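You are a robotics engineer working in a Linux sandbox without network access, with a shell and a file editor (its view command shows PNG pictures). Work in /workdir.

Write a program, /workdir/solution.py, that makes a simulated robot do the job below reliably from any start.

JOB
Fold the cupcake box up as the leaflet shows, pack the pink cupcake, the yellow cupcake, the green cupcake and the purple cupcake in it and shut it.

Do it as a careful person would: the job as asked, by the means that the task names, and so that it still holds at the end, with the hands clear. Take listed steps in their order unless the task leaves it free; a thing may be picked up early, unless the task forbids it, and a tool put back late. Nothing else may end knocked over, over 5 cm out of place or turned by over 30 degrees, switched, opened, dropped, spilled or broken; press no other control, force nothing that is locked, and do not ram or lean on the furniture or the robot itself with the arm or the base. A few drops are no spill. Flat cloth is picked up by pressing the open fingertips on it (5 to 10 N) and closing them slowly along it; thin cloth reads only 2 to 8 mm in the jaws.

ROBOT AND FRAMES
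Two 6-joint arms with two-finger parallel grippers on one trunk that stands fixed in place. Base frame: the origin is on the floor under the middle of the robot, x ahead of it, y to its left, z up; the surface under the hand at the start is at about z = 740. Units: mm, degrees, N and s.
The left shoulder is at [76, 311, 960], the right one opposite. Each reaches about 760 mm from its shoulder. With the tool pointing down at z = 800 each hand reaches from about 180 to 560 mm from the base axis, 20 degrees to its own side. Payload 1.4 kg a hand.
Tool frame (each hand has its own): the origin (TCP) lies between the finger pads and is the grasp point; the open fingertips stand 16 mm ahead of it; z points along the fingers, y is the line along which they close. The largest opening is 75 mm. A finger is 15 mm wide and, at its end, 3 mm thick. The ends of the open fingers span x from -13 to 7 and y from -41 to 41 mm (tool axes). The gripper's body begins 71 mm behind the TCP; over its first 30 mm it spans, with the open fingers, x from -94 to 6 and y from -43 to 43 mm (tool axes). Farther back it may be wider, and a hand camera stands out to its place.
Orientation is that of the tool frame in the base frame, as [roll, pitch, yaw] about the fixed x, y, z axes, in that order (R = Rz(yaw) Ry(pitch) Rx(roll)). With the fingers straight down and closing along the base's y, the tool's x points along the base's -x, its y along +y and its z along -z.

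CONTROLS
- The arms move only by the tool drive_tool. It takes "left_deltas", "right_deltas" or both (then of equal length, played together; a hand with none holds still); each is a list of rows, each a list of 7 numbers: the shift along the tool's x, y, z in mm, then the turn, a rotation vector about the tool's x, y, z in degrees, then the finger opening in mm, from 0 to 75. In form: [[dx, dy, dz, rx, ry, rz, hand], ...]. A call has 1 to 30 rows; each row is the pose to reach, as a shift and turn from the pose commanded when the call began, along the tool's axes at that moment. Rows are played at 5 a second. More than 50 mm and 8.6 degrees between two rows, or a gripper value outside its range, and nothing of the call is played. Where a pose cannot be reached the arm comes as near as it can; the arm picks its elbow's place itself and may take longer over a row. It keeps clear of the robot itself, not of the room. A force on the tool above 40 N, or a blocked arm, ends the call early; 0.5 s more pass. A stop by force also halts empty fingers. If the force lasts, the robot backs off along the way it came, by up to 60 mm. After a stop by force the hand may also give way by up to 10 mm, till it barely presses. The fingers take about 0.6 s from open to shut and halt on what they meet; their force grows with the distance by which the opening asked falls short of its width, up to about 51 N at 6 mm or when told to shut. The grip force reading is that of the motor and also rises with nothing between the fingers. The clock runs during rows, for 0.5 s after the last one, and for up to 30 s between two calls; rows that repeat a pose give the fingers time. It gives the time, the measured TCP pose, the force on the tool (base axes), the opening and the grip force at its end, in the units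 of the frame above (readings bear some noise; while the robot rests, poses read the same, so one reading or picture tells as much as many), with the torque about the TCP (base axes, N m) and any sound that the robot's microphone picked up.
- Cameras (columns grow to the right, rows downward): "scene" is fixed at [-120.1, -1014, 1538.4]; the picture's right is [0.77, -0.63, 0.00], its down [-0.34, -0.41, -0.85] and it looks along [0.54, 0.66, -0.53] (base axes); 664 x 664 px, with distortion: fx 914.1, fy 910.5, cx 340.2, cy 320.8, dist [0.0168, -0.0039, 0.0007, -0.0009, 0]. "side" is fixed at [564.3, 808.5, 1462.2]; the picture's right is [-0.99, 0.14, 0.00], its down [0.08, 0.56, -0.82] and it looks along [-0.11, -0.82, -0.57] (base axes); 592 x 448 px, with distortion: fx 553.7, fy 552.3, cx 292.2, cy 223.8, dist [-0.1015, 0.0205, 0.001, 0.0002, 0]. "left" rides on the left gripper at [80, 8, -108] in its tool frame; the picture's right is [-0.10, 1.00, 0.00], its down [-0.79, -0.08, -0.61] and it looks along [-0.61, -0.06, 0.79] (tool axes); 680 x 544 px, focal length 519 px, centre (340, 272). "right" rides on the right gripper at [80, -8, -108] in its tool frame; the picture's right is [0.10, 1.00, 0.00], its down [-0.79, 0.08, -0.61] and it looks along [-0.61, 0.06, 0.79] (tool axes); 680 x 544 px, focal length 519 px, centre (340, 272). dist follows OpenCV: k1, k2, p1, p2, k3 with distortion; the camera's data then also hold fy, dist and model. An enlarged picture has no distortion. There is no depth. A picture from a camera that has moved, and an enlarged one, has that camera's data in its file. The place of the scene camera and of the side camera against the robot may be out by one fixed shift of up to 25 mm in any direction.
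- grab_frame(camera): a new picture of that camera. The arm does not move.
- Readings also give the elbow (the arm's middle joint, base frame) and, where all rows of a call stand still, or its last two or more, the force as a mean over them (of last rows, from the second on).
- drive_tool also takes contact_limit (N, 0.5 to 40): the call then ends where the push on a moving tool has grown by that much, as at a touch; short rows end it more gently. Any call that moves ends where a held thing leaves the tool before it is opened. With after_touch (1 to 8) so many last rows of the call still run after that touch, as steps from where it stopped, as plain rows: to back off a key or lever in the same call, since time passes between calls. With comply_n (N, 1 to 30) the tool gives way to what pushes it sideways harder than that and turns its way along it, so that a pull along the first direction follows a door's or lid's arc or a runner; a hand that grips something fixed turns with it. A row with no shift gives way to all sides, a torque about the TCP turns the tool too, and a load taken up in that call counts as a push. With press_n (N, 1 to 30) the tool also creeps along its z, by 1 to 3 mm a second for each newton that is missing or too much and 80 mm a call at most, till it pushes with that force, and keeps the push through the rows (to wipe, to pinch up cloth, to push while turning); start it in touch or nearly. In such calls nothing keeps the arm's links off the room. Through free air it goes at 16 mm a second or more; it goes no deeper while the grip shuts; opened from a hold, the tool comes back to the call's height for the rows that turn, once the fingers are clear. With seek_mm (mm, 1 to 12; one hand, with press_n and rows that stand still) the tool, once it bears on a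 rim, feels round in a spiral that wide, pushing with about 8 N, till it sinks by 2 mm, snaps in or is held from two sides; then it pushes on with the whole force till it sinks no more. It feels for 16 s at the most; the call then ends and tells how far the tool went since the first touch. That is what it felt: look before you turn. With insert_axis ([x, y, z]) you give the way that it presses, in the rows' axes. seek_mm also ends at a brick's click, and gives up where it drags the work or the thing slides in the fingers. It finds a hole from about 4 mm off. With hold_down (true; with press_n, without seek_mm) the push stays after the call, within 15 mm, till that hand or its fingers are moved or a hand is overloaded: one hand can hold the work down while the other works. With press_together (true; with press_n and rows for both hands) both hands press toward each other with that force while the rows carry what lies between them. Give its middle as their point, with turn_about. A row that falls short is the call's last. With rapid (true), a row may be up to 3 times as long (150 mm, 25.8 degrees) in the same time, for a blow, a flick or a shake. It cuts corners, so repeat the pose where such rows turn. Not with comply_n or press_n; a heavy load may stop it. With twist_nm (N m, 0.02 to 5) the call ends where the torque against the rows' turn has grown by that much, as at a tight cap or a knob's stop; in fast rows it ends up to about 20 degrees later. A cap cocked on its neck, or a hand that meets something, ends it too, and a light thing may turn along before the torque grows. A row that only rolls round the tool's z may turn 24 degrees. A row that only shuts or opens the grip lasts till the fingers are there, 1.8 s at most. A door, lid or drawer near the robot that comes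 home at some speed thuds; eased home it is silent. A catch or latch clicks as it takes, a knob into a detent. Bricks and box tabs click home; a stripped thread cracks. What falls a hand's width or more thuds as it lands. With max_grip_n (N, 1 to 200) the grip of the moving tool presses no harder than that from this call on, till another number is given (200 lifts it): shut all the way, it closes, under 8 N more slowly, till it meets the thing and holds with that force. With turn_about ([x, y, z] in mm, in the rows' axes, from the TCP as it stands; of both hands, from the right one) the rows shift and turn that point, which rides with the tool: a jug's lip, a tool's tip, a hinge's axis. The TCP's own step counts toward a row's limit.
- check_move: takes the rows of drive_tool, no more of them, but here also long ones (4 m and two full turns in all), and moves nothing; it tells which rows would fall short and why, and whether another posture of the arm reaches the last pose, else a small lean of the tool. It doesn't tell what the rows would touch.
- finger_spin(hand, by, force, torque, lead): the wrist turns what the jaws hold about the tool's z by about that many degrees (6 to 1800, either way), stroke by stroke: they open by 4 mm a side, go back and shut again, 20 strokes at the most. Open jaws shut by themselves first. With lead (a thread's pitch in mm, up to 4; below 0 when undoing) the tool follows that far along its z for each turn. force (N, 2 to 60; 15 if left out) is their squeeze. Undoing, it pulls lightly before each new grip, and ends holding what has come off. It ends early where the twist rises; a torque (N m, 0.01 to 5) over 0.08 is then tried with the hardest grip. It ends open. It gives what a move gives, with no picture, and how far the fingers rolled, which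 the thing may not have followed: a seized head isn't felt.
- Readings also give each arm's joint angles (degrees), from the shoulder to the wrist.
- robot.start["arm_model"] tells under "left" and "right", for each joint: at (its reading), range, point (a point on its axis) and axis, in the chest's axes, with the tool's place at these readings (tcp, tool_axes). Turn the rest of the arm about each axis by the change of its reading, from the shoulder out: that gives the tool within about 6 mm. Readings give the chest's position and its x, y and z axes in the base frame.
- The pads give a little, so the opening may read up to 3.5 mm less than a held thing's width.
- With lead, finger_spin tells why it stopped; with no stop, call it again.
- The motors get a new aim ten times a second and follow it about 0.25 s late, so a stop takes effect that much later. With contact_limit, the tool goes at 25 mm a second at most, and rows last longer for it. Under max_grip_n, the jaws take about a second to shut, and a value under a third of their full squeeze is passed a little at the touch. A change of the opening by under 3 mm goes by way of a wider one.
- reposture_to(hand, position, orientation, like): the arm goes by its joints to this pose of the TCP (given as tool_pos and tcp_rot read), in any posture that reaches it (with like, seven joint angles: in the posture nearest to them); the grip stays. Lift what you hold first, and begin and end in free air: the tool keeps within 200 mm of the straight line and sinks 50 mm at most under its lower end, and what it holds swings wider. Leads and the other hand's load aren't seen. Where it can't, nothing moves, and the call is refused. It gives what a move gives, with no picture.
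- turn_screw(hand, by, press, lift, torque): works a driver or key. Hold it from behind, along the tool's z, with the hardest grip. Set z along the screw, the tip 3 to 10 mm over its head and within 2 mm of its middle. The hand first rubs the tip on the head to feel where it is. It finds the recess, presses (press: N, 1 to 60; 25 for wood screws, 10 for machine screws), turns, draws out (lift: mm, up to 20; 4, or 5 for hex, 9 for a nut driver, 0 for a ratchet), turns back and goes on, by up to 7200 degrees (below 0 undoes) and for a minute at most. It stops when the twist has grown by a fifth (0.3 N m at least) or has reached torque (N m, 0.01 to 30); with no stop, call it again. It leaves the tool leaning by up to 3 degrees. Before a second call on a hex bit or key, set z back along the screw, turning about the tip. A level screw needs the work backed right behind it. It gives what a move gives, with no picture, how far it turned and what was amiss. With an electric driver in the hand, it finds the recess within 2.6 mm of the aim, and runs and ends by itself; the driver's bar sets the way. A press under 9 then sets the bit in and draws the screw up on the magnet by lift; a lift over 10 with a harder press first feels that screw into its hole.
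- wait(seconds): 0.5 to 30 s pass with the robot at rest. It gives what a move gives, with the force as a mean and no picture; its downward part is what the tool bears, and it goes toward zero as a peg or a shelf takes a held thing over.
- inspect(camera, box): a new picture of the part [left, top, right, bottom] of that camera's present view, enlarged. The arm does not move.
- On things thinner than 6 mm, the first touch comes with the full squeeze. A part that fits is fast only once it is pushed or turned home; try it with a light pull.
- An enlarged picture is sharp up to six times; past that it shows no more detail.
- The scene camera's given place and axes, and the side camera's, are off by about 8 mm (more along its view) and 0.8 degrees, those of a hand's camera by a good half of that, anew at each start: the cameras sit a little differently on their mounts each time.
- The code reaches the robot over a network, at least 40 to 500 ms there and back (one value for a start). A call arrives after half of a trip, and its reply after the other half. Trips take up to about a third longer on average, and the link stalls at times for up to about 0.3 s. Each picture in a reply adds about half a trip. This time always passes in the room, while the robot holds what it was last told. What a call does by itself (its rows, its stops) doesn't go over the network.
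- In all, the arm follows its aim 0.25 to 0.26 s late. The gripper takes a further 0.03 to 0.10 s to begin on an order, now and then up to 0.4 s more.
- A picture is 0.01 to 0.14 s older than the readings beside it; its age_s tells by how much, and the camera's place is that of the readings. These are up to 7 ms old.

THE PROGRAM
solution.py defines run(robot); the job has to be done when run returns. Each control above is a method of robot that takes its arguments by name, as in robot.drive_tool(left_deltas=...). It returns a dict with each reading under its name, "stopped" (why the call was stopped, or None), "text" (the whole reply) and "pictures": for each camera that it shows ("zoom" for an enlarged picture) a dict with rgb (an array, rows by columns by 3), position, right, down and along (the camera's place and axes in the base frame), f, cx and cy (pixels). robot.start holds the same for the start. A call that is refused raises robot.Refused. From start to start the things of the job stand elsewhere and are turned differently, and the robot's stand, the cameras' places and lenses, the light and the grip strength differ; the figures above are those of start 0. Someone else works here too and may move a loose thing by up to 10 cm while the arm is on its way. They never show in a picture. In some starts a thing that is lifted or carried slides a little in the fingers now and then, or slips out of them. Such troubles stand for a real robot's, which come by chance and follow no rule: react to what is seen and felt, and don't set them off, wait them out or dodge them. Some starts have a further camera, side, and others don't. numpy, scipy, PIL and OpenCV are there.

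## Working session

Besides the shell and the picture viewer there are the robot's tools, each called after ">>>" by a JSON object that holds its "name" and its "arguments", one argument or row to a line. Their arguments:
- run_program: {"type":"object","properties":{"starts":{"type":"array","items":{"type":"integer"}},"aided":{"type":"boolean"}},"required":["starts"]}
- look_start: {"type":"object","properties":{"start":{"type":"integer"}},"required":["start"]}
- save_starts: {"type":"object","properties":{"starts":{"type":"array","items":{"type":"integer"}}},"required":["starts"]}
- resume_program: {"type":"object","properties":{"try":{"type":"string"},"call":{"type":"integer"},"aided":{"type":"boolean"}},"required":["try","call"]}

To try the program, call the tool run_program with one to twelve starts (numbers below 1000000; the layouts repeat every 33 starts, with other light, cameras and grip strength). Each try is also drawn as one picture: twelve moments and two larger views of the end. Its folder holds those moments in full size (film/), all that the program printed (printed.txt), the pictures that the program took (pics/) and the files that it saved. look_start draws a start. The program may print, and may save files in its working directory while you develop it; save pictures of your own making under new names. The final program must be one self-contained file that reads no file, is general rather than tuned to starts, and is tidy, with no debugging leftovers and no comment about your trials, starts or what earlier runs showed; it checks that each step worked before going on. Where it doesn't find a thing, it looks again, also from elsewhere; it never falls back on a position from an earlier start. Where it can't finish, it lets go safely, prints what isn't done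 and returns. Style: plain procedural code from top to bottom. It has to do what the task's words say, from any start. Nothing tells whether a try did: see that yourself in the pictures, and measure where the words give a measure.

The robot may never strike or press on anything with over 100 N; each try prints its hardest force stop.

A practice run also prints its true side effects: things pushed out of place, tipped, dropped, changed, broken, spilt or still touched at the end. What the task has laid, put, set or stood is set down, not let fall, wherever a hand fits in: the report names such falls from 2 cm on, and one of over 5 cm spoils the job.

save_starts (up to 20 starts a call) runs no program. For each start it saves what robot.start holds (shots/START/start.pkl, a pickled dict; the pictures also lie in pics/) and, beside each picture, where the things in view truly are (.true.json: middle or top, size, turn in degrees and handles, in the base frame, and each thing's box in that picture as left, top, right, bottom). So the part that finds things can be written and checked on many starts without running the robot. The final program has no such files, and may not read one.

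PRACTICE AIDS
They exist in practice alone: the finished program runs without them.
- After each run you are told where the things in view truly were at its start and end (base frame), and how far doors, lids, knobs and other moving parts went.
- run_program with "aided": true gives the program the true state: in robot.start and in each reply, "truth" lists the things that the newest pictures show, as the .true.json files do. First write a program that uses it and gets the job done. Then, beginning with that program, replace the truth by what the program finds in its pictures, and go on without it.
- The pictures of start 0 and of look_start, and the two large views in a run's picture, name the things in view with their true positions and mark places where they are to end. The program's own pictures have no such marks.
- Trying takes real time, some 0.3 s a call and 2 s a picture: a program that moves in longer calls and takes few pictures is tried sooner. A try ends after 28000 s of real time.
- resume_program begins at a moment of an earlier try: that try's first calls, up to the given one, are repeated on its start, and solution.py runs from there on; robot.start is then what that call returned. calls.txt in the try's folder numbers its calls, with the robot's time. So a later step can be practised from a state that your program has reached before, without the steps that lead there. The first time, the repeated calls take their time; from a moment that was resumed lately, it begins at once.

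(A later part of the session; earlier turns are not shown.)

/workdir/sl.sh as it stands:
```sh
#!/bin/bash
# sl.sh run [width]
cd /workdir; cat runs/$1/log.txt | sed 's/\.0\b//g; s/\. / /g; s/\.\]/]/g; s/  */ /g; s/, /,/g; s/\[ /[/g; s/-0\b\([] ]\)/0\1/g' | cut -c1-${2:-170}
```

```bash
cd /workdir; ./sl.sh 106_start12 150 | grep -v "^take"
```

```text
 way left [2,151] margin 13
hold t1246 r [3 20 5] e [2 1 -3] F [0 -4 -17] w0 
 felt -3.3
near t1258 l [2 -174 9] e [0 -1 1] F [0 1 0] w0 box(360,-116,741,-178 t0) 
work t1264 l [-2 -71 43] e [-3 6 10] F [0 0 -3] w60 r [2 21 5] e [2 1 -3] F [1 -3 -16] w0 box(360,-115,741,-178 t0) F=89 T=67 I=11 
left t1264 l [-2 -71 43] e [-3 6 10] F [0 0 -3] w60 
alone t1276 l [2 -57 12] e [2 -1 -10] F [0 0 -2] w54 box(359,-93,741,-178 t0) F=86 T=92 I=23 
alone t1278 l [1 -66 15] e [2 -6 -11] F [0 -1 0] w42 box(358,-99,743,-178 t1) F=84 T=1 I=126 B=2 
alone t1282 l [1 -65 10] e [2 -4 -4] F [0 0 0] w42 box(358,-100,744,-178 t1) T=24 I=108 
alone t1285 l [3 -77 87] e [1 -3 -5] F [0 -1 0] w75 box(362,-132,741,-178 t0) F=50 T=22 I=69 
== roll_task () t1291
 place [361 -140 -180] -> [] 0.4s
 way left [4,34] margin 11
hold t1305 r [1 122 1] e [0 1 -3] F [-1 -1 -15] w0 box(362,-132,742,-178 t0) 
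near t1313 l [1 -88 62] e [1 -2 2] F [-1 0 0] w75 
work t1322 l [0 -78 34] e [0 0 -2] F [1 -1 -2] w8 r [1 122 1] e [0 1 -3] F [0 -2 -15] w0 box(362,-132,741,-178 t0) F=90 T=60 I=119 B=0 
left t1323 l [0 -78 34] e [0 0 -2] F [1 0 -2] w8 
alone t1332 l [1 -78 34] e [0 0 -2] F [1 -1 -1] w8 box(362,-132,741,-179 t0) 
alone t1333 l [1 -78 34] e [0 0 -2] F [2 -1 -2] w8 
alone t1337 l [1 -78 33] e [-1 0 18] F [-1 0 -7] w8 
alone t1341 l [2 -74 89] e [1 -2 -5] F [0 -1 0] w75 box(362,-145,741,-179 t0) F=52 T=31 I=69 lfe=89 
it did not work in 1 tries
== unroll_task () t1346
 place [361 -153 -181] -> [[400,160,180]] 2.6s
 way left [0] margin 16
near t1358 l [79 -37 38] e [0 -3 3] F [-3 3 0] w40 
work t1363 l [76 -40 35] e [-5 -1 0] F [2 -1 0] w2 box(397,163,742,-179 t0) 
left t1365 l [84 -59 80] e [3 -1 -1] F [-1 -1 1] w40 box(396,163,741,-179 t0) rs=90 
 carried 1 [403 156 -180] for [400 160 -180]
 way left [2,165] margin 11
hold t1388 r [3 172 2] e [2 2 -3] F [-2 -2 -13] w0 box(396,164,742,-179 t0) 
near t1397 l [1 -51 63] e [-1 0 1] F [-1 1 -1] w0 
work t1404 l [6 -169 20] e [3 5 12] F [0 -2 -13] w0 r [3 171 2] e [3 1 -3] F [-2 0 -10] w0 F=0 T=0 I=37 
left t1410 l [3 -122 120] e [1 -1 -2] F [-1 0 1] w0 box(396,164,741,-179 t0) T=15 I=53 
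== roll_task () t1425
 place [404 157 -181] -> [[440,0,180]] 0.9s
 way left [0] margin 16
near t1436 l [77 -36 38] e [-2 0 3] F [0 1 -1] w40 F=13 
work t1440 l [75 -34 38] e [-3 -1 3] F [-2 3 -1] w2 box(439,10,742,-179 t0) 
left t1441 l [79 -55 77] e [1 -1 -4] F [0 -1 -1] w40 box(439,9,741,-179 t0) rs=90 
 carried 1 [442 0 -180] for [440 0 -180]
 way left [4,37] margin 12
hold t1461 r [-27 17 4] e [3 -1 -4] F [1 -4 -17] w0 box(439,10,741,-179 t0) 
 felt -3
near t1473 l [1 -178 3] e [-1 -1 0] F [1 0 1] w0 
work t1478 l [3 -55 46] e [1 11 10] F [0 -4 -5] w60 r [-26 17 4] e [3 -1 -4] F [1 -4 -16] w0 F=0 T=27 I=103 
left t1478 l [3 -55 46] e [1 11 10] F [0 -4 -5] w60 
alone t1492 l [-2 -43 7] e [16 -5 -17] F [0 0 1] w33 box(420,38,741,-179 t0) rs=87 F=13 I=69 ls=87 lfe=91 
alone t1494 l [-11 -52 20] e [6 -2 -8] F [2 1 0] w0 
alone t1498 l [-11 -52 11] e [5 -3 -4] F [1 -1 0] w0 box(421,38,741,-179 t0) 
alone t1502 l [-15 -31 91] e [1 -1 -3] F [1 0 1] w74 box(421,39,741,-179 t0) lfe=77 
it did not work in 1 tries
```

```bash
cd /workdir && wc -l src/*.py && cat dev/h.py && cat dev/e19.py && cat mk.sh && df -h . | tail -1
```

```text
   144 src/a_kin.py
    52 src/b_box.py
   260 src/c_arm.py
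   256 src/d_see.py
    89 src/d_tab.py
   190 src/e_plan.py
   519 src/f_act.py
   165 src/f_cake.py
   339 src/f_job.py
   292 src/f_k_look.py
  2306 total

# ================= dev harness
import pickle, json, os, time as _time, traceback
np.set_printoptions(precision=1, suppress=True, linewidth=220)
LOG=open('log.txt','w')
def log(*a): print(*a,file=LOG,flush=True)
TH={}; D={'calls':0,'n':0,'real':{}}; PICS=[]
def _upd(r):
    for t in r.get('truth',[]) or []: TH[t['name'].replace('cupcake box ','')]=t
NAMES={'front wall':'front','wall top':'rim','inner wall':'inner','back wall':'back','lid':'lid','lid flap':'flap','right lid wing':'right wing','left lid wing':'left wing'}
SHORT={'front':'F','rim':'T','inner':'I','back':'B','lid':'L','flap':'P'}
def short(k): return SHORT.get(k) or ''.join(w[0] for w in k.split())
def true_angles(): return {NAMES.get(k,k):t['now'] for k,t in TH.items() if 'now' in t}
def true_place(): b=TH['cupcake box']; return np.array([*b['centre'][:2],b['yaw']])
def tstr():
    if 'cupcake box' not in TH: return ''
    b=TH['cupcake box']; a=true_angles(); old=D.get('old',{}); s=''
    key=(*b['centre'],b['yaw'],b['tilt'])
    if key!=old.get('box'): s+='box(%d,%d,%d,%d t%d) '%key
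    for k,v in a.items():
        if abs(v-old.get(k,0))>1.5: s+='%s=%.0f '%(short(k),v); old[k]=v
    for c in FROSTING:
        t=TH.get(c+' cupcake')
        if t and (np.abs(np.subtract(t['centre'],old.get(c,0))).max()>3 or abs(t['tilt']-old.get(c+'t',0))>8): old[c]=t['centre']; old[c+'t']=t['tilt']; s+='%s(%d,%d,%d t%d) '%(c[:2],*t['centre'],t['tilt'])
    old['box']=key; D['old']=old
    return s
class Proxy:
    def __init__(s,r): s.r=r; s.start=r.start; s.Refused=r.Refused; _upd(r.start)
    def __getattr__(s,n):
        f=getattr(s.r,n)
        def g(**k):
            t0=_time.time(); r=f(**k); D['calls']+=1; _upd(r); D['t']=r.get('time',D.get('t',0)); e=D['real'].setdefault(n,[0,0]); e[0]+=1; e[1]+=_time.time()-t0
            if n in('grab_frame','inspect'):
                p=r['pictures'][k['camera'] if n=='grab_frame' else 'zoom']
                PICS.append((k['camera'],{**p,'rgb':cv2.imencode('.jpg',np.ascontiguousarray(p['rgb'][...,::-1]),[1,96])[1]},{h:{a:b for a,b in ARM[h]['reading'].items() if a not in('pictures','truth','text','arm_model')} for h in ARM}))
            if n in('drive_tool','wait'):
                odd=[l for l in r['text'].split('\n') if not l.startswith(('left_','right_','time','chest','stops so far')) and 'joints allow' not in l]
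                if odd: log('   ODD',str(odd)[:200])
            return r
        return g
def nowB(): return BOX.get('W',np.eye(4)) @ place_pose(true_place())
def say(tag,*hands):
    out=[tag,'t%.0f'%D.get('t',0)]; Bi=inverse(nowB()) if 'cupcake box' in TH else np.eye(4)
    for h in hands:
        r=ARM[h]['reading']; out+=[h[0],apply(Bi,tip_of(tool_pose(h))).round(),'e',(Bi[:3,:3]@(tip_of(tool_pose(h))-tip_of(ARM[h]['step'][0]))).round(),'F',(-Bi[:3,:3]@r[h+'_wrist_force']).round(),'w%.0f'%r[h+'_opening']]
    log(*out,tstr())
GLOBALS=('ARM','CAMERAS','CAST','FIXED','BOX','MAP','CAKES','TH','D')
def slim():
    D.pop('fit',None)
    for a in ARM.values(): a['reading']={k:v for k,v in a['reading'].items() if k not in('pictures','truth')}
def mark(name):
    slim(); pickle.dump({g:globals()[g] for g in GLOBALS},open('ck_%s.pkl'%name,'wb')); log('MARK',name,'call',D['calls'],'t%.0f'%D['t'],{k:(v[0],int(v[1])) for k,v in D['real'].items()},'cpu %.0f'%_time.process_time(),'rss %d'%(__import__('resource').getrusage(0).ru_maxrss//1000))
def restore(run,name):
    for g,v in pickle.load(open('/workdir/runs/%s/ck_%s.pkl'%(run,name),'rb')).items(): globals()[g].update(v)
def dump(tag,**extra):
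    slim(); D['n']+=1
    pickle.dump({'pics':list(PICS),'ARM':{h:{**a,'fingers':None if a['fingers'] is None else np.packbits(a['fingers'])} for h,a in ARM.items()},'CAST':CAST,'FIXED':FIXED,'BOX':BOX,'CAKES':CAKES,'TH':TH,'D':D,**extra},open('%s%03d.pkl'%(tag,D['n']),'wb')); PICS.clear()
def truth_look(robot):
    if PICS: dump('other')
    box_views(robot); dump('look',before=D.get('before'))
    if TH['cupcake box']['centre'][2]<700 or D['t']-D.get('t0',0)>D.get('limit',1300): raise RuntimeError('cut off')
    take_truth(); say('look n%d c%d'%(D['n'],D['calls']))
real_look=look
def dev_look(robot):
    if PICS: dump('other')
    pre={'place':BOX['place'].copy(),'angles':dict(BOX['angles']),'worked':dict(BOX['worked'])}
    try: real_look(robot)
    finally: dump('look',pre=pre)
    err=''
    if 'cupcake box' in TH:
        B=nowB(); e=BOX['place']-[B[0,3],B[1,3],bearing(B[:3,0])]; e[2]=wrap(e[2]); ta=true_angles()
        err='E%s '%e.round()*bool(np.abs(e*[1,1,3]).max()>5)+''.join('%s~%.0f(%.0f) '%(short(k),BOX['angles'][k],ta[k]) for k in CREASES if k in ta and k not in BOX['held'] and abs(BOX['angles'][k]-ta[k])>3.5)
        if TH['cupcake box']['centre'][2]<700: raise RuntimeError('cut off')
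    if D['t']-D.get('t0',0)>D.get('limit',1700): raise RuntimeError('cut off')
    say('look n%d c%d %s'%(D['n'],D['calls'],err))
def take_truth():
    B=nowB(); BOX['place']=np.array([B[0,3],B[1,3],bearing(B[:3,0])]); BOX['angles'].update(true_angles()); D['before']=(BOX['place'].copy(),dict(BOX['angles']))
def at_look(robot,run,n):
    restore(run,'0'); d=pickle.load(open('/workdir/runs/%s/look%03d.pkl'%(run,n),'rb'))
    for a in d['ARM'].values():
        if a['fingers'] is not None: a['fingers']=np.unpackbits(a['fingers']).reshape(544,680)>0
    for g in GLOBALS: globals()[g].update(d.get(g,{}))
    CAKES.clear(); CAKES.update(d['CAKES'])
    BOX['worked']={}; [a.setdefault('adrift',False) for a in ARM.values()]; D['t0']=D['t']; robot=Proxy(robot); _upd(robot.start); return robot
def zoom(robot,name,point,r=45,cams=('scene','side')):
    for c in cams:
        v=grab(robot,c) if c in ARM else enlarge(robot,c,point+r*np.vstack([np.eye(3),-np.eye(3)]))
        if v is not None: cv2.imwrite('z_%s_%s.jpg'%(name,c),np.clip(v['rgb'][...,::-1],0,255))
def go(robot,first=0,last=99,run=None,name=None):
    robot=Proxy(robot)
    if run: restore(run,name or str(first-1)); _upd(robot.start)
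    else: start_arms(robot)
    try:
        for i,(what,f) in list(enumerate(STAGES))[first:last+1]:
            D['t0']=D.get('t',0); f(robot)
            if i==0:
                dump('survey')
                if TH:
                    BOX['W']=place_pose(BOX['place'])@inverse(place_pose(true_place())); log('place',BOX['place'],'true',true_place(),{c[:2]:(CAKES[c]-apply(BOX['W'],TH[c+' cupcake']['centre']))[:2].round().tolist() for c in CAKES if c+' cupcake' in TH})
                for h in SIDE: log(h,ARM[h]['offsets'],ARM[h]['base'][:3,3])
            mark(str(i))
    except Trouble as e: log('FAILED',what,e); say('end','left','right'); mark('end')
    except Exception: log(traceback.format_exc())
look=dev_look
def run(robot): go(robot,0,7)
#!/bin/bash
cd /workdir; cat src/[a-f]*.py dev/h.py "$@" > solution.py; python -m py_compile solution.py
/dev/vda        252G   47G   36G  57% /
```

```bash
cd /workdir && cat src/a_kin.py src/b_box.py src/c_arm.py
```

```text
import math
import re

import cv2
import numpy as np
from scipy import ndimage
from scipy.optimize import least_squares
from scipy.sparse.csgraph import dijkstra
from scipy.spatial.distance import cdist
from scipy.spatial.transform import Rotation

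TABLE_Z = 740.0
X, Y, UP = np.eye(3)
SIDE = {"left": 1.0, "right": -1.0}
OTHER = {"left": "right", "right": "left"}


# ---------------------------------------------------------------- poses

def unit(v):
    v = np.asarray(v, float)
    return v / np.linalg.norm(v)


def rot(vector):
    """Rotation matrix of a rotation vector given in degrees."""
    return cv2.Rodrigues(np.radians(np.asarray(vector, float)))[0]


def rot_vector(R):
    return np.degrees(Rotation.from_matrix(R).as_rotvec())


def pose(R, p):
    T = np.zeros(np.shape(R)[:-2] + (4, 4))
    T[..., :3, :3], T[..., :3, 3], T[..., 3, 3] = R, p, 1.0
    return T


def shift(d):
    return pose(np.eye(3), d)


def turn(point, vector):
    """The turn by a rotation vector about an axis through the point."""
    R = rot(vector)
    return pose(R, np.asarray(point, float) - R @ np.asarray(point, float))


def inverse(T):
    return pose(T[:3, :3].T, -T[:3, :3].T @ T[:3, 3])


def apply(T, points):
    return np.asarray(points, float) @ T[:3, :3].T + T[:3, 3]


def between(A, B, t):
    return pose(A[:3, :3] @ rot(t * rot_vector(A[:3, :3].T @ B[:3, :3])), A[:3, 3] * (1 - t) + B[:3, 3] * t)


def wrap(angle):
    return (angle + 180.0) % 360.0 - 180.0


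def sin(angle):
    return math.sin(math.radians(angle))


def cos(angle):
    return math.cos(math.radians(angle))


def heading(angle):
    return X * cos(angle) + Y * sin(angle)


def bearing(v):
    return math.degrees(math.atan2(v[1], v[0]))


def tool(tip, along, camera):
    """The tool pose with the fingertips at tip, pointing along, and the camera on the given side."""
    z = unit(along)
    x = unit(np.asarray(camera, float) - z * (z @ camera))
    return pose(np.stack([x, np.cross(z, x), z], 1), np.asarray(tip, float) - 16.0 * z)


def tip_of(T):
    return T[..., :3, 3] + 16.0 * T[..., :3, 2]


# ---------------------------------------------------------------- the arms' geometry

LOW = np.array([-148.0, -88.0, 2.0, -88.0, 2.0, -118.0])
HIGH = np.array([173.0, 118.0, 175.0, 88.0, 178.0, 118.0])


def shoulder(hand):
    return np.array([60.0, 300.0 * SIDE[hand], 960.0])


def joint_angles(hand, T):
    """Joint angles (elbow up) for a tool pose or an array of them; the elbow is straight where out of reach."""
    s = SIDE[hand]
    x, z = T[..., :3, 0], T[..., :3, 2]
    w = T[..., :3, 3] - 166.2 * z - 44.2 * x - shoulder(hand)
    azimuth = np.arctan2(w[..., 1], w[..., 0])
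    radial = np.stack([np.cos(azimuth), np.sin(azimuth), 0 * azimuth], -1)
    pitch = np.arctan2((z * radial).sum(-1), z[..., 2]) % (2 * np.pi)
    r = np.hypot(w[..., 0], w[..., 1]) - 20.0 - 74.0 * np.sin(pitch)
    h = w[..., 2] - 74.0 * np.cos(pitch)
    elbow = np.arccos(np.clip((r * r + h * h - 264.0 ** 2 - 252.2 ** 2) / (2 * 264.0 * 252.2), -1, 1))
    lean = np.arctan2(r, h) - np.arctan2(252.2 * np.sin(elbow), 264.0 + 252.2 * np.cos(elbow))
    elbow = elbow + np.radians(13.75)
    swing = np.arcsin(np.clip((z * np.cross(UP, radial)).sum(-1), -1, 1))
    x0 = np.cos(pitch)[..., None] * radial - np.sin(pitch)[..., None] * UP
    roll = np.arctan2((x * np.cross(z, x0)).sum(-1), (x * x0).sum(-1))
    return np.degrees(np.stack([-s * azimuth, lean, elbow, pitch - lean - elbow, s * swing + np.pi / 2, -s * roll], -1))


def chain(hand, q):
    """The tool pose for joint angles (or an array of them), with a point on each joint's axis and the axes."""
    s = SIDE[hand]
    q = np.moveaxis(np.radians(q), -1, 0)[..., None]
    radial = X * np.cos(q[0]) - s * Y * np.sin(q[0])
    lateral = Y * np.cos(q[0]) + s * X * np.sin(q[0])

    def leaning(angle):
        return radial * np.sin(angle) + UP * np.cos(angle)

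    pitch, swing, roll = q[1] + q[2] + q[3], s * (q[4] - np.pi / 2), -s * q[5]
    root = shoulder(hand) + 20.0 * radial
    elbow = root + 264.0 * leaning(q[1])
    wrist = elbow + 252.2 * leaning(q[1] + q[2] - np.radians(13.75))
    swivel = wrist + 74.0 * leaning(pitch)
    x0 = leaning(pitch + np.pi / 2)
    y0 = lateral * np.cos(swing) - leaning(pitch) * np.sin(swing)
    z = leaning(pitch) * np.cos(swing) + lateral * np.sin(swing)
    x = x0 * np.cos(roll) + y0 * np.sin(roll)
    y = y0 * np.cos(roll) - x0 * np.sin(roll)
    return (pose(np.stack([x, y, z], -1), swivel + 166.2 * z + 44.2 * x),
            np.stack([root - 20.0 * radial, root, elbow, wrist, swivel, swivel], -2),
            np.stack([0 * z - s * UP, lateral, lateral, lateral, -s * x0, -s * z], -2))


# ---------------------------------------------------------------- the box

CARD = 3.0


def box_panels():
    """Each panel's parent, a point of its crease, the way out from the crease and its outline, as it lies flat."""
    def symmetric(half):
        return half + [(-x, y) for x, y in half[::-1]]

    panels = {
        "base": (None, (0, 0), X, symmetric([(76.5, -81.5), (76.5, 81.5)])),
        "front": ("base", (0, -81.5), -Y, symmetric([(74.1, -134.7), (74.1, -81.5)])),
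        "rim": ("front", (0, -134.7), -Y, symmetric([(74.1, -141.4), (74.1, -134.7)])),
        "inner": ("rim", (0, -141.4), -Y, symmetric([(24, -193.7), (26, -196.7), (58, -196.7), (60, -193.7),
                                                     (71.2, -193.7), (74.1, -141.4)])),
        "back": ("base", (0, 81.5), Y, symmetric([(74.1, 81.5), (74.1, 134.8)])),
        "lid": ("back", (0, 134.8), Y, symmetric([(72, 134.8), (72, 288)])),
        "flap": ("lid", (0, 288), Y, symmetric([(67.8, 288), (55.9, 333.5)]))}
    ear = [(80, 78), (128.1, 78), (128.1, 119), (118.3, 138.7), (80, 138.7)]
    wing = [(72, 140.8), (82, 143.2), (91, 149.4), (99.6, 159.2), (108.2, 172), (117.5, 190), (117.5, 264), (72, 282)]
    for name, s in (("right", 1), ("left", -1)):
        def mirrored(outline, t=1):
            return [(s * x, t * y) for x, y in outline][::s * t]

        panels[name + " side"] = ("base", (s * 76.5, 0), s * X, mirrored([(76.5, -78), (130, -78), (130, 78), (76.5, 78)]))
        panels[name + " front ear"] = (name + " side", (s * 104, -78), -Y, mirrored(ear, -1))
        panels[name + " back ear"] = (name + " side", (s * 104, 78), Y, mirrored(ear))
        panels[name + " wing"] = ("lid", (s * 72, 227), s * X, mirrored(wing))
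    return {name: {"parent": parent, "crease": np.array([*point, CARD / 2]), "out": out, "axis": np.cross(out, UP),
                   "outline": np.array([(x, y, CARD / 2) for x, y in outline])}
            for name, (parent, point, out, outline) in panels.items()}


PANELS = box_panels()
CREASES = [name for name in PANELS if name != "base"]
SIDES, WINGS, EARS = ([name for name in CREASES if name.endswith(kind)] for kind in ("side", "wing", "ear"))


def place_pose(place):
    """The pose of the box's base for a place (x, y, turn) on the table."""
    return pose(rot(UP * place[2]), [place[0], place[1], TABLE_Z])


def folded(name, angles):
    """The pose that takes a panel from lying flat to where these crease angles put it."""
    panel = PANELS[name]
    if panel["parent"] is None:
        return np.eye(4)
    return folded(panel["parent"], angles) @ turn(panel["crease"], panel["axis"] * angles.get(name, 0.0))


# ---------------------------------------------------------------- moving the arms

STIFFNESS = np.array([80.0, 80.0, 80.0, 10.0, 10.0, 10.0])  # N m per radian
OPEN = 75.0
NO_FORCE = np.zeros(3)
ROLLS = np.array([rot(UP * angle) for angle in range(-120, 121, 20)])
ARM = {}
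CAMERAS = {}  # the first picture of each camera


class Trouble(Exception):
    """A step did not go as it should."""


def step(T, opening, force=NO_FORCE, finger=0.0):
    """A tool pose and opening, with the force to exert at the tips' middle or (finger +-1) at one tip."""
    return T, float(opening), np.asarray(force, float), float(finger)


def moved(B, steps):
    return [step(B @ T, opening, B[:3, :3] @ force, finger) for T, opening, force, finger in steps]


def read_pose(reading, hand):
    R = Rotation.from_euler("xyz", reading[hand + "_tcp_rot"], degrees=True).as_matrix()
    return pose(R, reading[hand + "_tool_pos"])


def camera_pose(picture):
    return pose(np.stack([picture["right"], picture["down"], picture["along"]], 1), picture["position"])


def start_arms(robot):
    CAMERAS.update(robot.start["pictures"])
    for hand in SIDE:
        T = read_pose(robot.start, hand)
        mount = inverse(T) @ camera_pose(CAMERAS[hand])
        ARM[hand] = {"aim": T, "step": step(T, OPEN), "reading": robot.start, "offsets": np.zeros(6),
                     "base": np.eye(4), "given mount": mount, "mount": mount, "fingers": None, "watches": None, "adrift": False}


def joints_at(hand, T):
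    return joint_angles(hand, inverse(ARM[hand]["base"]) @ T)


def corrected(hand, T):
    """The true pose for a pose as it is read."""
    return ARM[hand]["base"] @ chain(hand, joint_angles(hand, T) + ARM[hand]["offsets"])[0]


# Balls (tool x, y, z) that cover the camera and the gripper, and the radii of these and of the arm's balls.
HULL = np.array([[88.0, 0.0, -118.0], [-44.0, 0.0, -115.0], [-80.0, 55.0, -80.0], [-80.0, -55.0, -80.0],
                 [-5.0, 35.0, -80.0], [-5.0, -35.0, -80.0], [-12.0, 0.0, -40.0]])
RADII = np.array([28.0, 42.0, 20.0, 20.0, 16.0, 16.0, 22.0, 58.0, 42.0, 48.0, 36.0, 42.0, 58.0, 42.0])
UNDERSIDE = np.eye(len(RADII))[0] * 9.0  # the camera may come this much nearer to the table than its ball


def arm_balls(hand, q):
    """The middles of the balls that cover an arm, from the hand to the shoulder."""
    T, points, axes = chain(hand, q)
    root, elbow, wrist, swivel = (points[..., i, :] for i in range(1, 5))
    knee = elbow * 0.75 + wrist * 0.25 + np.cross(wrist - elbow, axes[..., 2, :]) * 0.18
    links = [swivel + 38.0 * SIDE[hand] * axes[..., 4, :], swivel, wrist * 1.05 - elbow * 0.05, (wrist + knee) / 2,
             knee, elbow, elbow * 0.6 + root * 0.4]
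    hull = HULL @ np.swapaxes(T[..., :3, :3], -1, -2) + T[..., None, :3, 3]
    return np.concatenate([hull, np.stack(links, -2)], -2)


def joint_margin(hand, q):
    """How far joint angles are from their limits (degrees), and the arm from the robot's shoulder plate (in 2 mm)."""
    balls = arm_balls(hand, q)[..., :10, :]
    plate = np.hypot(np.maximum(balls[..., 0] - 165.0, 0.0), np.maximum(balls[..., 2] - 920.0, 0.0)) - RADII[:10]
    return np.minimum(np.minimum(q - LOW, HIGH - q).min(-1), np.minimum(q[..., 2] - 26.0, plate.min(-1)) / 2)


def reach_margin(hand, T):
    q = joints_at(hand, T)
    return np.minimum(joint_margin(hand, q), (arm_balls(hand, q)[..., 2] - RADII - TABLE_Z).min(-1))


def arms_gap(left, right):
    """The least distance between the arms for each pair of motions, given by the balls at each of their steps."""
    distances = cdist(left.reshape(-1, 3), right.reshape(-1, 3)).reshape(left.shape[:-1] + right.shape[:-1])
    return (distances.min(1).min(3) - RADII[:, None, None] - RADII).min((1, 3))


def tool_pose(hand):
    return corrected(hand, read_pose(ARM[hand]["reading"], hand))


def jaw_gap(hand):
    return ARM[hand]["reading"][hand + "_opening"]


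def give(hand, target):
    """How far each joint gives way under the force of a step (or of arrays of steps)."""
    T, opening, force, finger = target
    T, points, axes = chain(hand, joints_at(hand, T))
    contact = tip_of(T) + T[..., :3, 1] * np.asarray(finger * opening / 2)[..., None]
    return np.degrees((np.cross(axes, contact[..., None, :] - points) * force[..., None, :]).sum(-1) / 1000.0 / STIFFNESS)


def aim_for(hand, target):
    """The pose to command: the joints are springs, so a force is asked for by aiming beyond the contact."""
    return chain(hand, joints_at(hand, target[0]) + give(hand, target) - ARM[hand]["offsets"])[0]


def blend(a, b, t):
    return step(between(a[0], b[0], t), *(u * (1 - t) + v * t for u, v in zip(a[1:], b[1:])))


def stay_clear(robot, hand, others):
    """Swings a hand that only watches further out, if it is in the way of these poses of the other."""
    if ARM[hand]["watches"] is not None:
        balls = arm_balls(hand, joint_angles(hand, ARM[hand]["aim"]))
        if arms_gap(balls[None, None], arm_balls(OTHER[hand], joint_angles(OTHER[hand], others))[None]).min() < 50.0:
            spot = np.array([140.0, 540.0 * SIDE[hand], 1000.0])
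            travel(robot, hand, step(tool(spot, -UP, shoulder(hand) - spot), OPEN))
            ARM[hand]["watches"] = spot


def rows_for(plans, pace):
    """The aim and the step of each hand, row by row; pace 1 is as fast as rows may go."""
    rows = [{hand: (ARM[hand]["aim"], ARM[hand]["step"]) for hand in plans}]
    for targets in zip(*plans.values()):
        last = rows[-1]
        moves = [inverse(last[hand][0]) @ aim_for(hand, target) for hand, target in zip(plans, targets)]
        size = max(max(np.linalg.norm(D[:3, 3]) / 42.0, np.linalg.norm(rot_vector(D[:3, :3])) / 7.2) for D in moves)
        count = math.ceil(max(size, 0.01) / pace)
        for i in range(count):
            steps = {hand: blend(last[hand][1], target, (i + 1) / count) for hand, target in zip(plans, targets)}
            rows.append({hand: (aim_for(hand, steps[hand]), steps[hand]) for hand in plans})
    return rows


def play(robot, rows, options):
    """Plays rows in one call. Returns why it was cut short, or None."""
    for hand in rows[0]:
        deltas = [(inverse(ARM[hand]["aim"]) @ row[hand][0], row[hand][1][1]) for row in rows]
        options = {**options, hand + "_deltas": [[*D[:3, 3].tolist(), *rot_vector(D[:3, :3]).tolist(), opening] for D, opening in deltas]}
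        ARM[hand]["aim"], ARM[hand]["step"] = rows[-1][hand]
        ARM[hand]["watches"] = None
    try:
        reading = robot.drive_tool(**options)
    except robot.Refused as refusal:
        reading = {**robot.wait(seconds=0.5), "stopped": str(refusal)}
    for arm in ARM.values():
        arm["reading"] = reading
    BOX["clicks"] += reading["text"].count("click")
    return reading["stopped"] or ("it fell short" if "would meet" in reading["text"] or "out of reach" in reading["text"] else None)


def drive_together(robot, plans, pace=1.0, rest=0, slips=0, **options):
    """Takes each hand through its steps, with rest rows at the end.

    Card that is only pushed may slip off a finger, which stops the call: the hands go on after so many such stops."""
    rows = rows_for(plans, pace)
    rows += [rows[-1]] * rest
    for hand in plans:
        stay_clear(robot, OTHER[hand], np.array([row[hand][0] for row in rows]))
    for first in range(1, len(rows), 24):
        why = play(robot, rows[first:first + 24], options)
        if why:
            busy = {hand: arm["step"] for hand, arm in ARM.items() if arm["watches"] is None}
            for hand, arm in ARM.items():
                arm["aim"], arm["step"], arm["adrift"] = read_pose(arm["reading"], hand), step(tool_pose(hand), arm["step"][1]), True
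            slip = re.search(r"row (\d+).*left the tool", why)
            if not (slip and slips):
                raise Trouble("an arm was held up: " + why)
            rows = rows[first + int(slip[1]) - 1:]; say("slip", *busy)
            plans = {hand: [row[hand][1] if hand in row else busy[hand] for row in rows] for hand in busy}
            return drive_together(robot, plans, pace, 0, slips - 1, **options)


def drive(robot, hand, steps, pace=1.0, rest=0, **options):
    drive_together(robot, {hand: steps}, pace, rest, **options)


def arrive(robot, hand):
    """Waits till a hand is at its step or has come to rest; an arm that stretches far is slow to get there."""
    target = ARM[hand]["step"]
    for _ in range(6):
        before = tip_of(tool_pose(hand))
        drive(robot, hand, [target], rest=5); say("   arrive", hand)
        tip = tip_of(tool_pose(hand))
        if np.linalg.norm(tip - tip_of(target[0])) < 3.0 or np.linalg.norm(tip - before) < 0.7:
            return


def raised(hand, T, height):
    """The pose with its tips at least this high, turned as far as the joints' limits demand."""
    for _ in range(3):
        T = shift(UP * max(0.0, TABLE_Z + height - tip_of(T)[2])) @ T
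        T = ARM[hand]["base"] @ chain(hand, np.clip(joints_at(hand, T), LOW + [6, 6, 26, 6, 6, 6], HIGH - 6.0))[0]
    return T


def route(hand, start, end, height):
    """Poses from start up to a height, across by the joints, and to above end."""
    a, b = (joints_at(hand, raised(hand, T, height)) for T in (start, end))
    count = max(1, math.ceil(np.abs(b - a).max() / 20.0))
    return [raised(hand, ARM[hand]["base"] @ chain(hand, a + (b - a) * i / count)[0], height) for i in range(count + 1)]


def travel(robot, hand, target):
    T, opening = ARM[hand]["step"][:2]
    poses = route(hand, T, target[0], max(120.0, box_points(BOX["angles"])[:, 2].max() + 45.0))
    drive(robot, hand, [step(poses[0], opening)] + [step(P, target[1]) for P in poses[1:]] + [target])


def aimed(hand, eye, target):
    """Tool poses whose camera stands at the eye and sees the target just above the gap between the fingers."""
    along = unit(target - eye)
    right = unit(np.cross(X + UP, along))
    return pose(np.stack([right, np.cross(along, right), along], 1) @ ROLLS @ rot(-X * 14.0), eye) @ inverse(ARM[hand]["mount"])


def parked(hand, target, shunned=()):
    """A high pose on the hand's own side that looks at the target and hides little around it from the fixed cameras.

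    Its camera keeps away from the shunned places."""
    poses = np.vstack([aimed(hand, np.array([x, y * SIDE[hand], z]), target)
                       for x in (210.0, 280.0, 350.0, 420.0, 490.0) for y in (320.0, 400.0, 480.0, 560.0) for z in (1060.0, 1120.0, 1180.0)])
    poses = poses[np.argsort(-reach_margin(hand, poses))[:200]]
    balls, tips = arm_balls(hand, joints_at(hand, poses)), tip_of(poses)
    merit = 40.0 * np.minimum(reach_margin(hand, poses), 6.0) + 0.5 * tips[:, 2] + 3.5 * np.minimum(tips[:, 2], TABLE_Z + 270.0)
    merit += 1.5 * np.minimum(tips[:, 1] * SIDE[hand], 340.0)
    around = target + [[x, y, 0.0] for x in (-140.0, -50.0, 50.0, 140.0) for y in (-140.0, -50.0, 50.0, 140.0)]
    for camera in CAMERAS.keys() - ARM.keys():
        sights = np.array([unit(CAMERAS[camera]["position"] - point) for point in around])
        gaps = np.linalg.norm(np.cross(balls[:, :, None] - around, sights), axis=-1) - RADII[:, None]
        merit += 5.0 * gaps.min(1).clip(-10.0, 40.0).mean(-1)
    for eye in shunned:
        merit += 2.0 * np.linalg.norm((poses @ ARM[hand]["mount"])[:, :3, 3] - eye, axis=1).clip(max=200.0)
    return raised(hand, poses[merit.argmax()], 0.0)


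def anchor(robot, hand):
    """After a stop the commanded pose is known only roughly: commands it anew, with the hand in free air."""
    arm, T = ARM[hand], ARM[hand]["aim"]
    try:
        reading = robot.reposture_to(hand=hand, position=T[:3, 3].tolist(), like=list(arm["reading"][hand + "_joint angles"]),
                                     orientation=Rotation.from_matrix(T[:3, :3]).as_euler("xyz", degrees=True).tolist())
    except robot.Refused as refusal:
        print("The %s arm keeps its pose:" % hand, refusal)
    else:
        arm["reading"], arm["adrift"] = reading, False; say("anchor", hand)


def park(robot, hand, target=None, shunned=()):
    """Takes a hand out of the way, where it looks at the target, or else at the box."""
    if target is None:
        target = apply(place_pose(BOX["place"]), box_points(BOX["angles"]).mean(0))
    if shunned or ARM[hand]["watches"] is None or np.linalg.norm(ARM[hand]["watches"] - target) > 70.0:
        travel(robot, hand, step(parked(hand, target, shunned), OPEN))
        ARM[hand]["watches"] = target
    if ARM[hand]["adrift"]:
        anchor(robot, hand)
```

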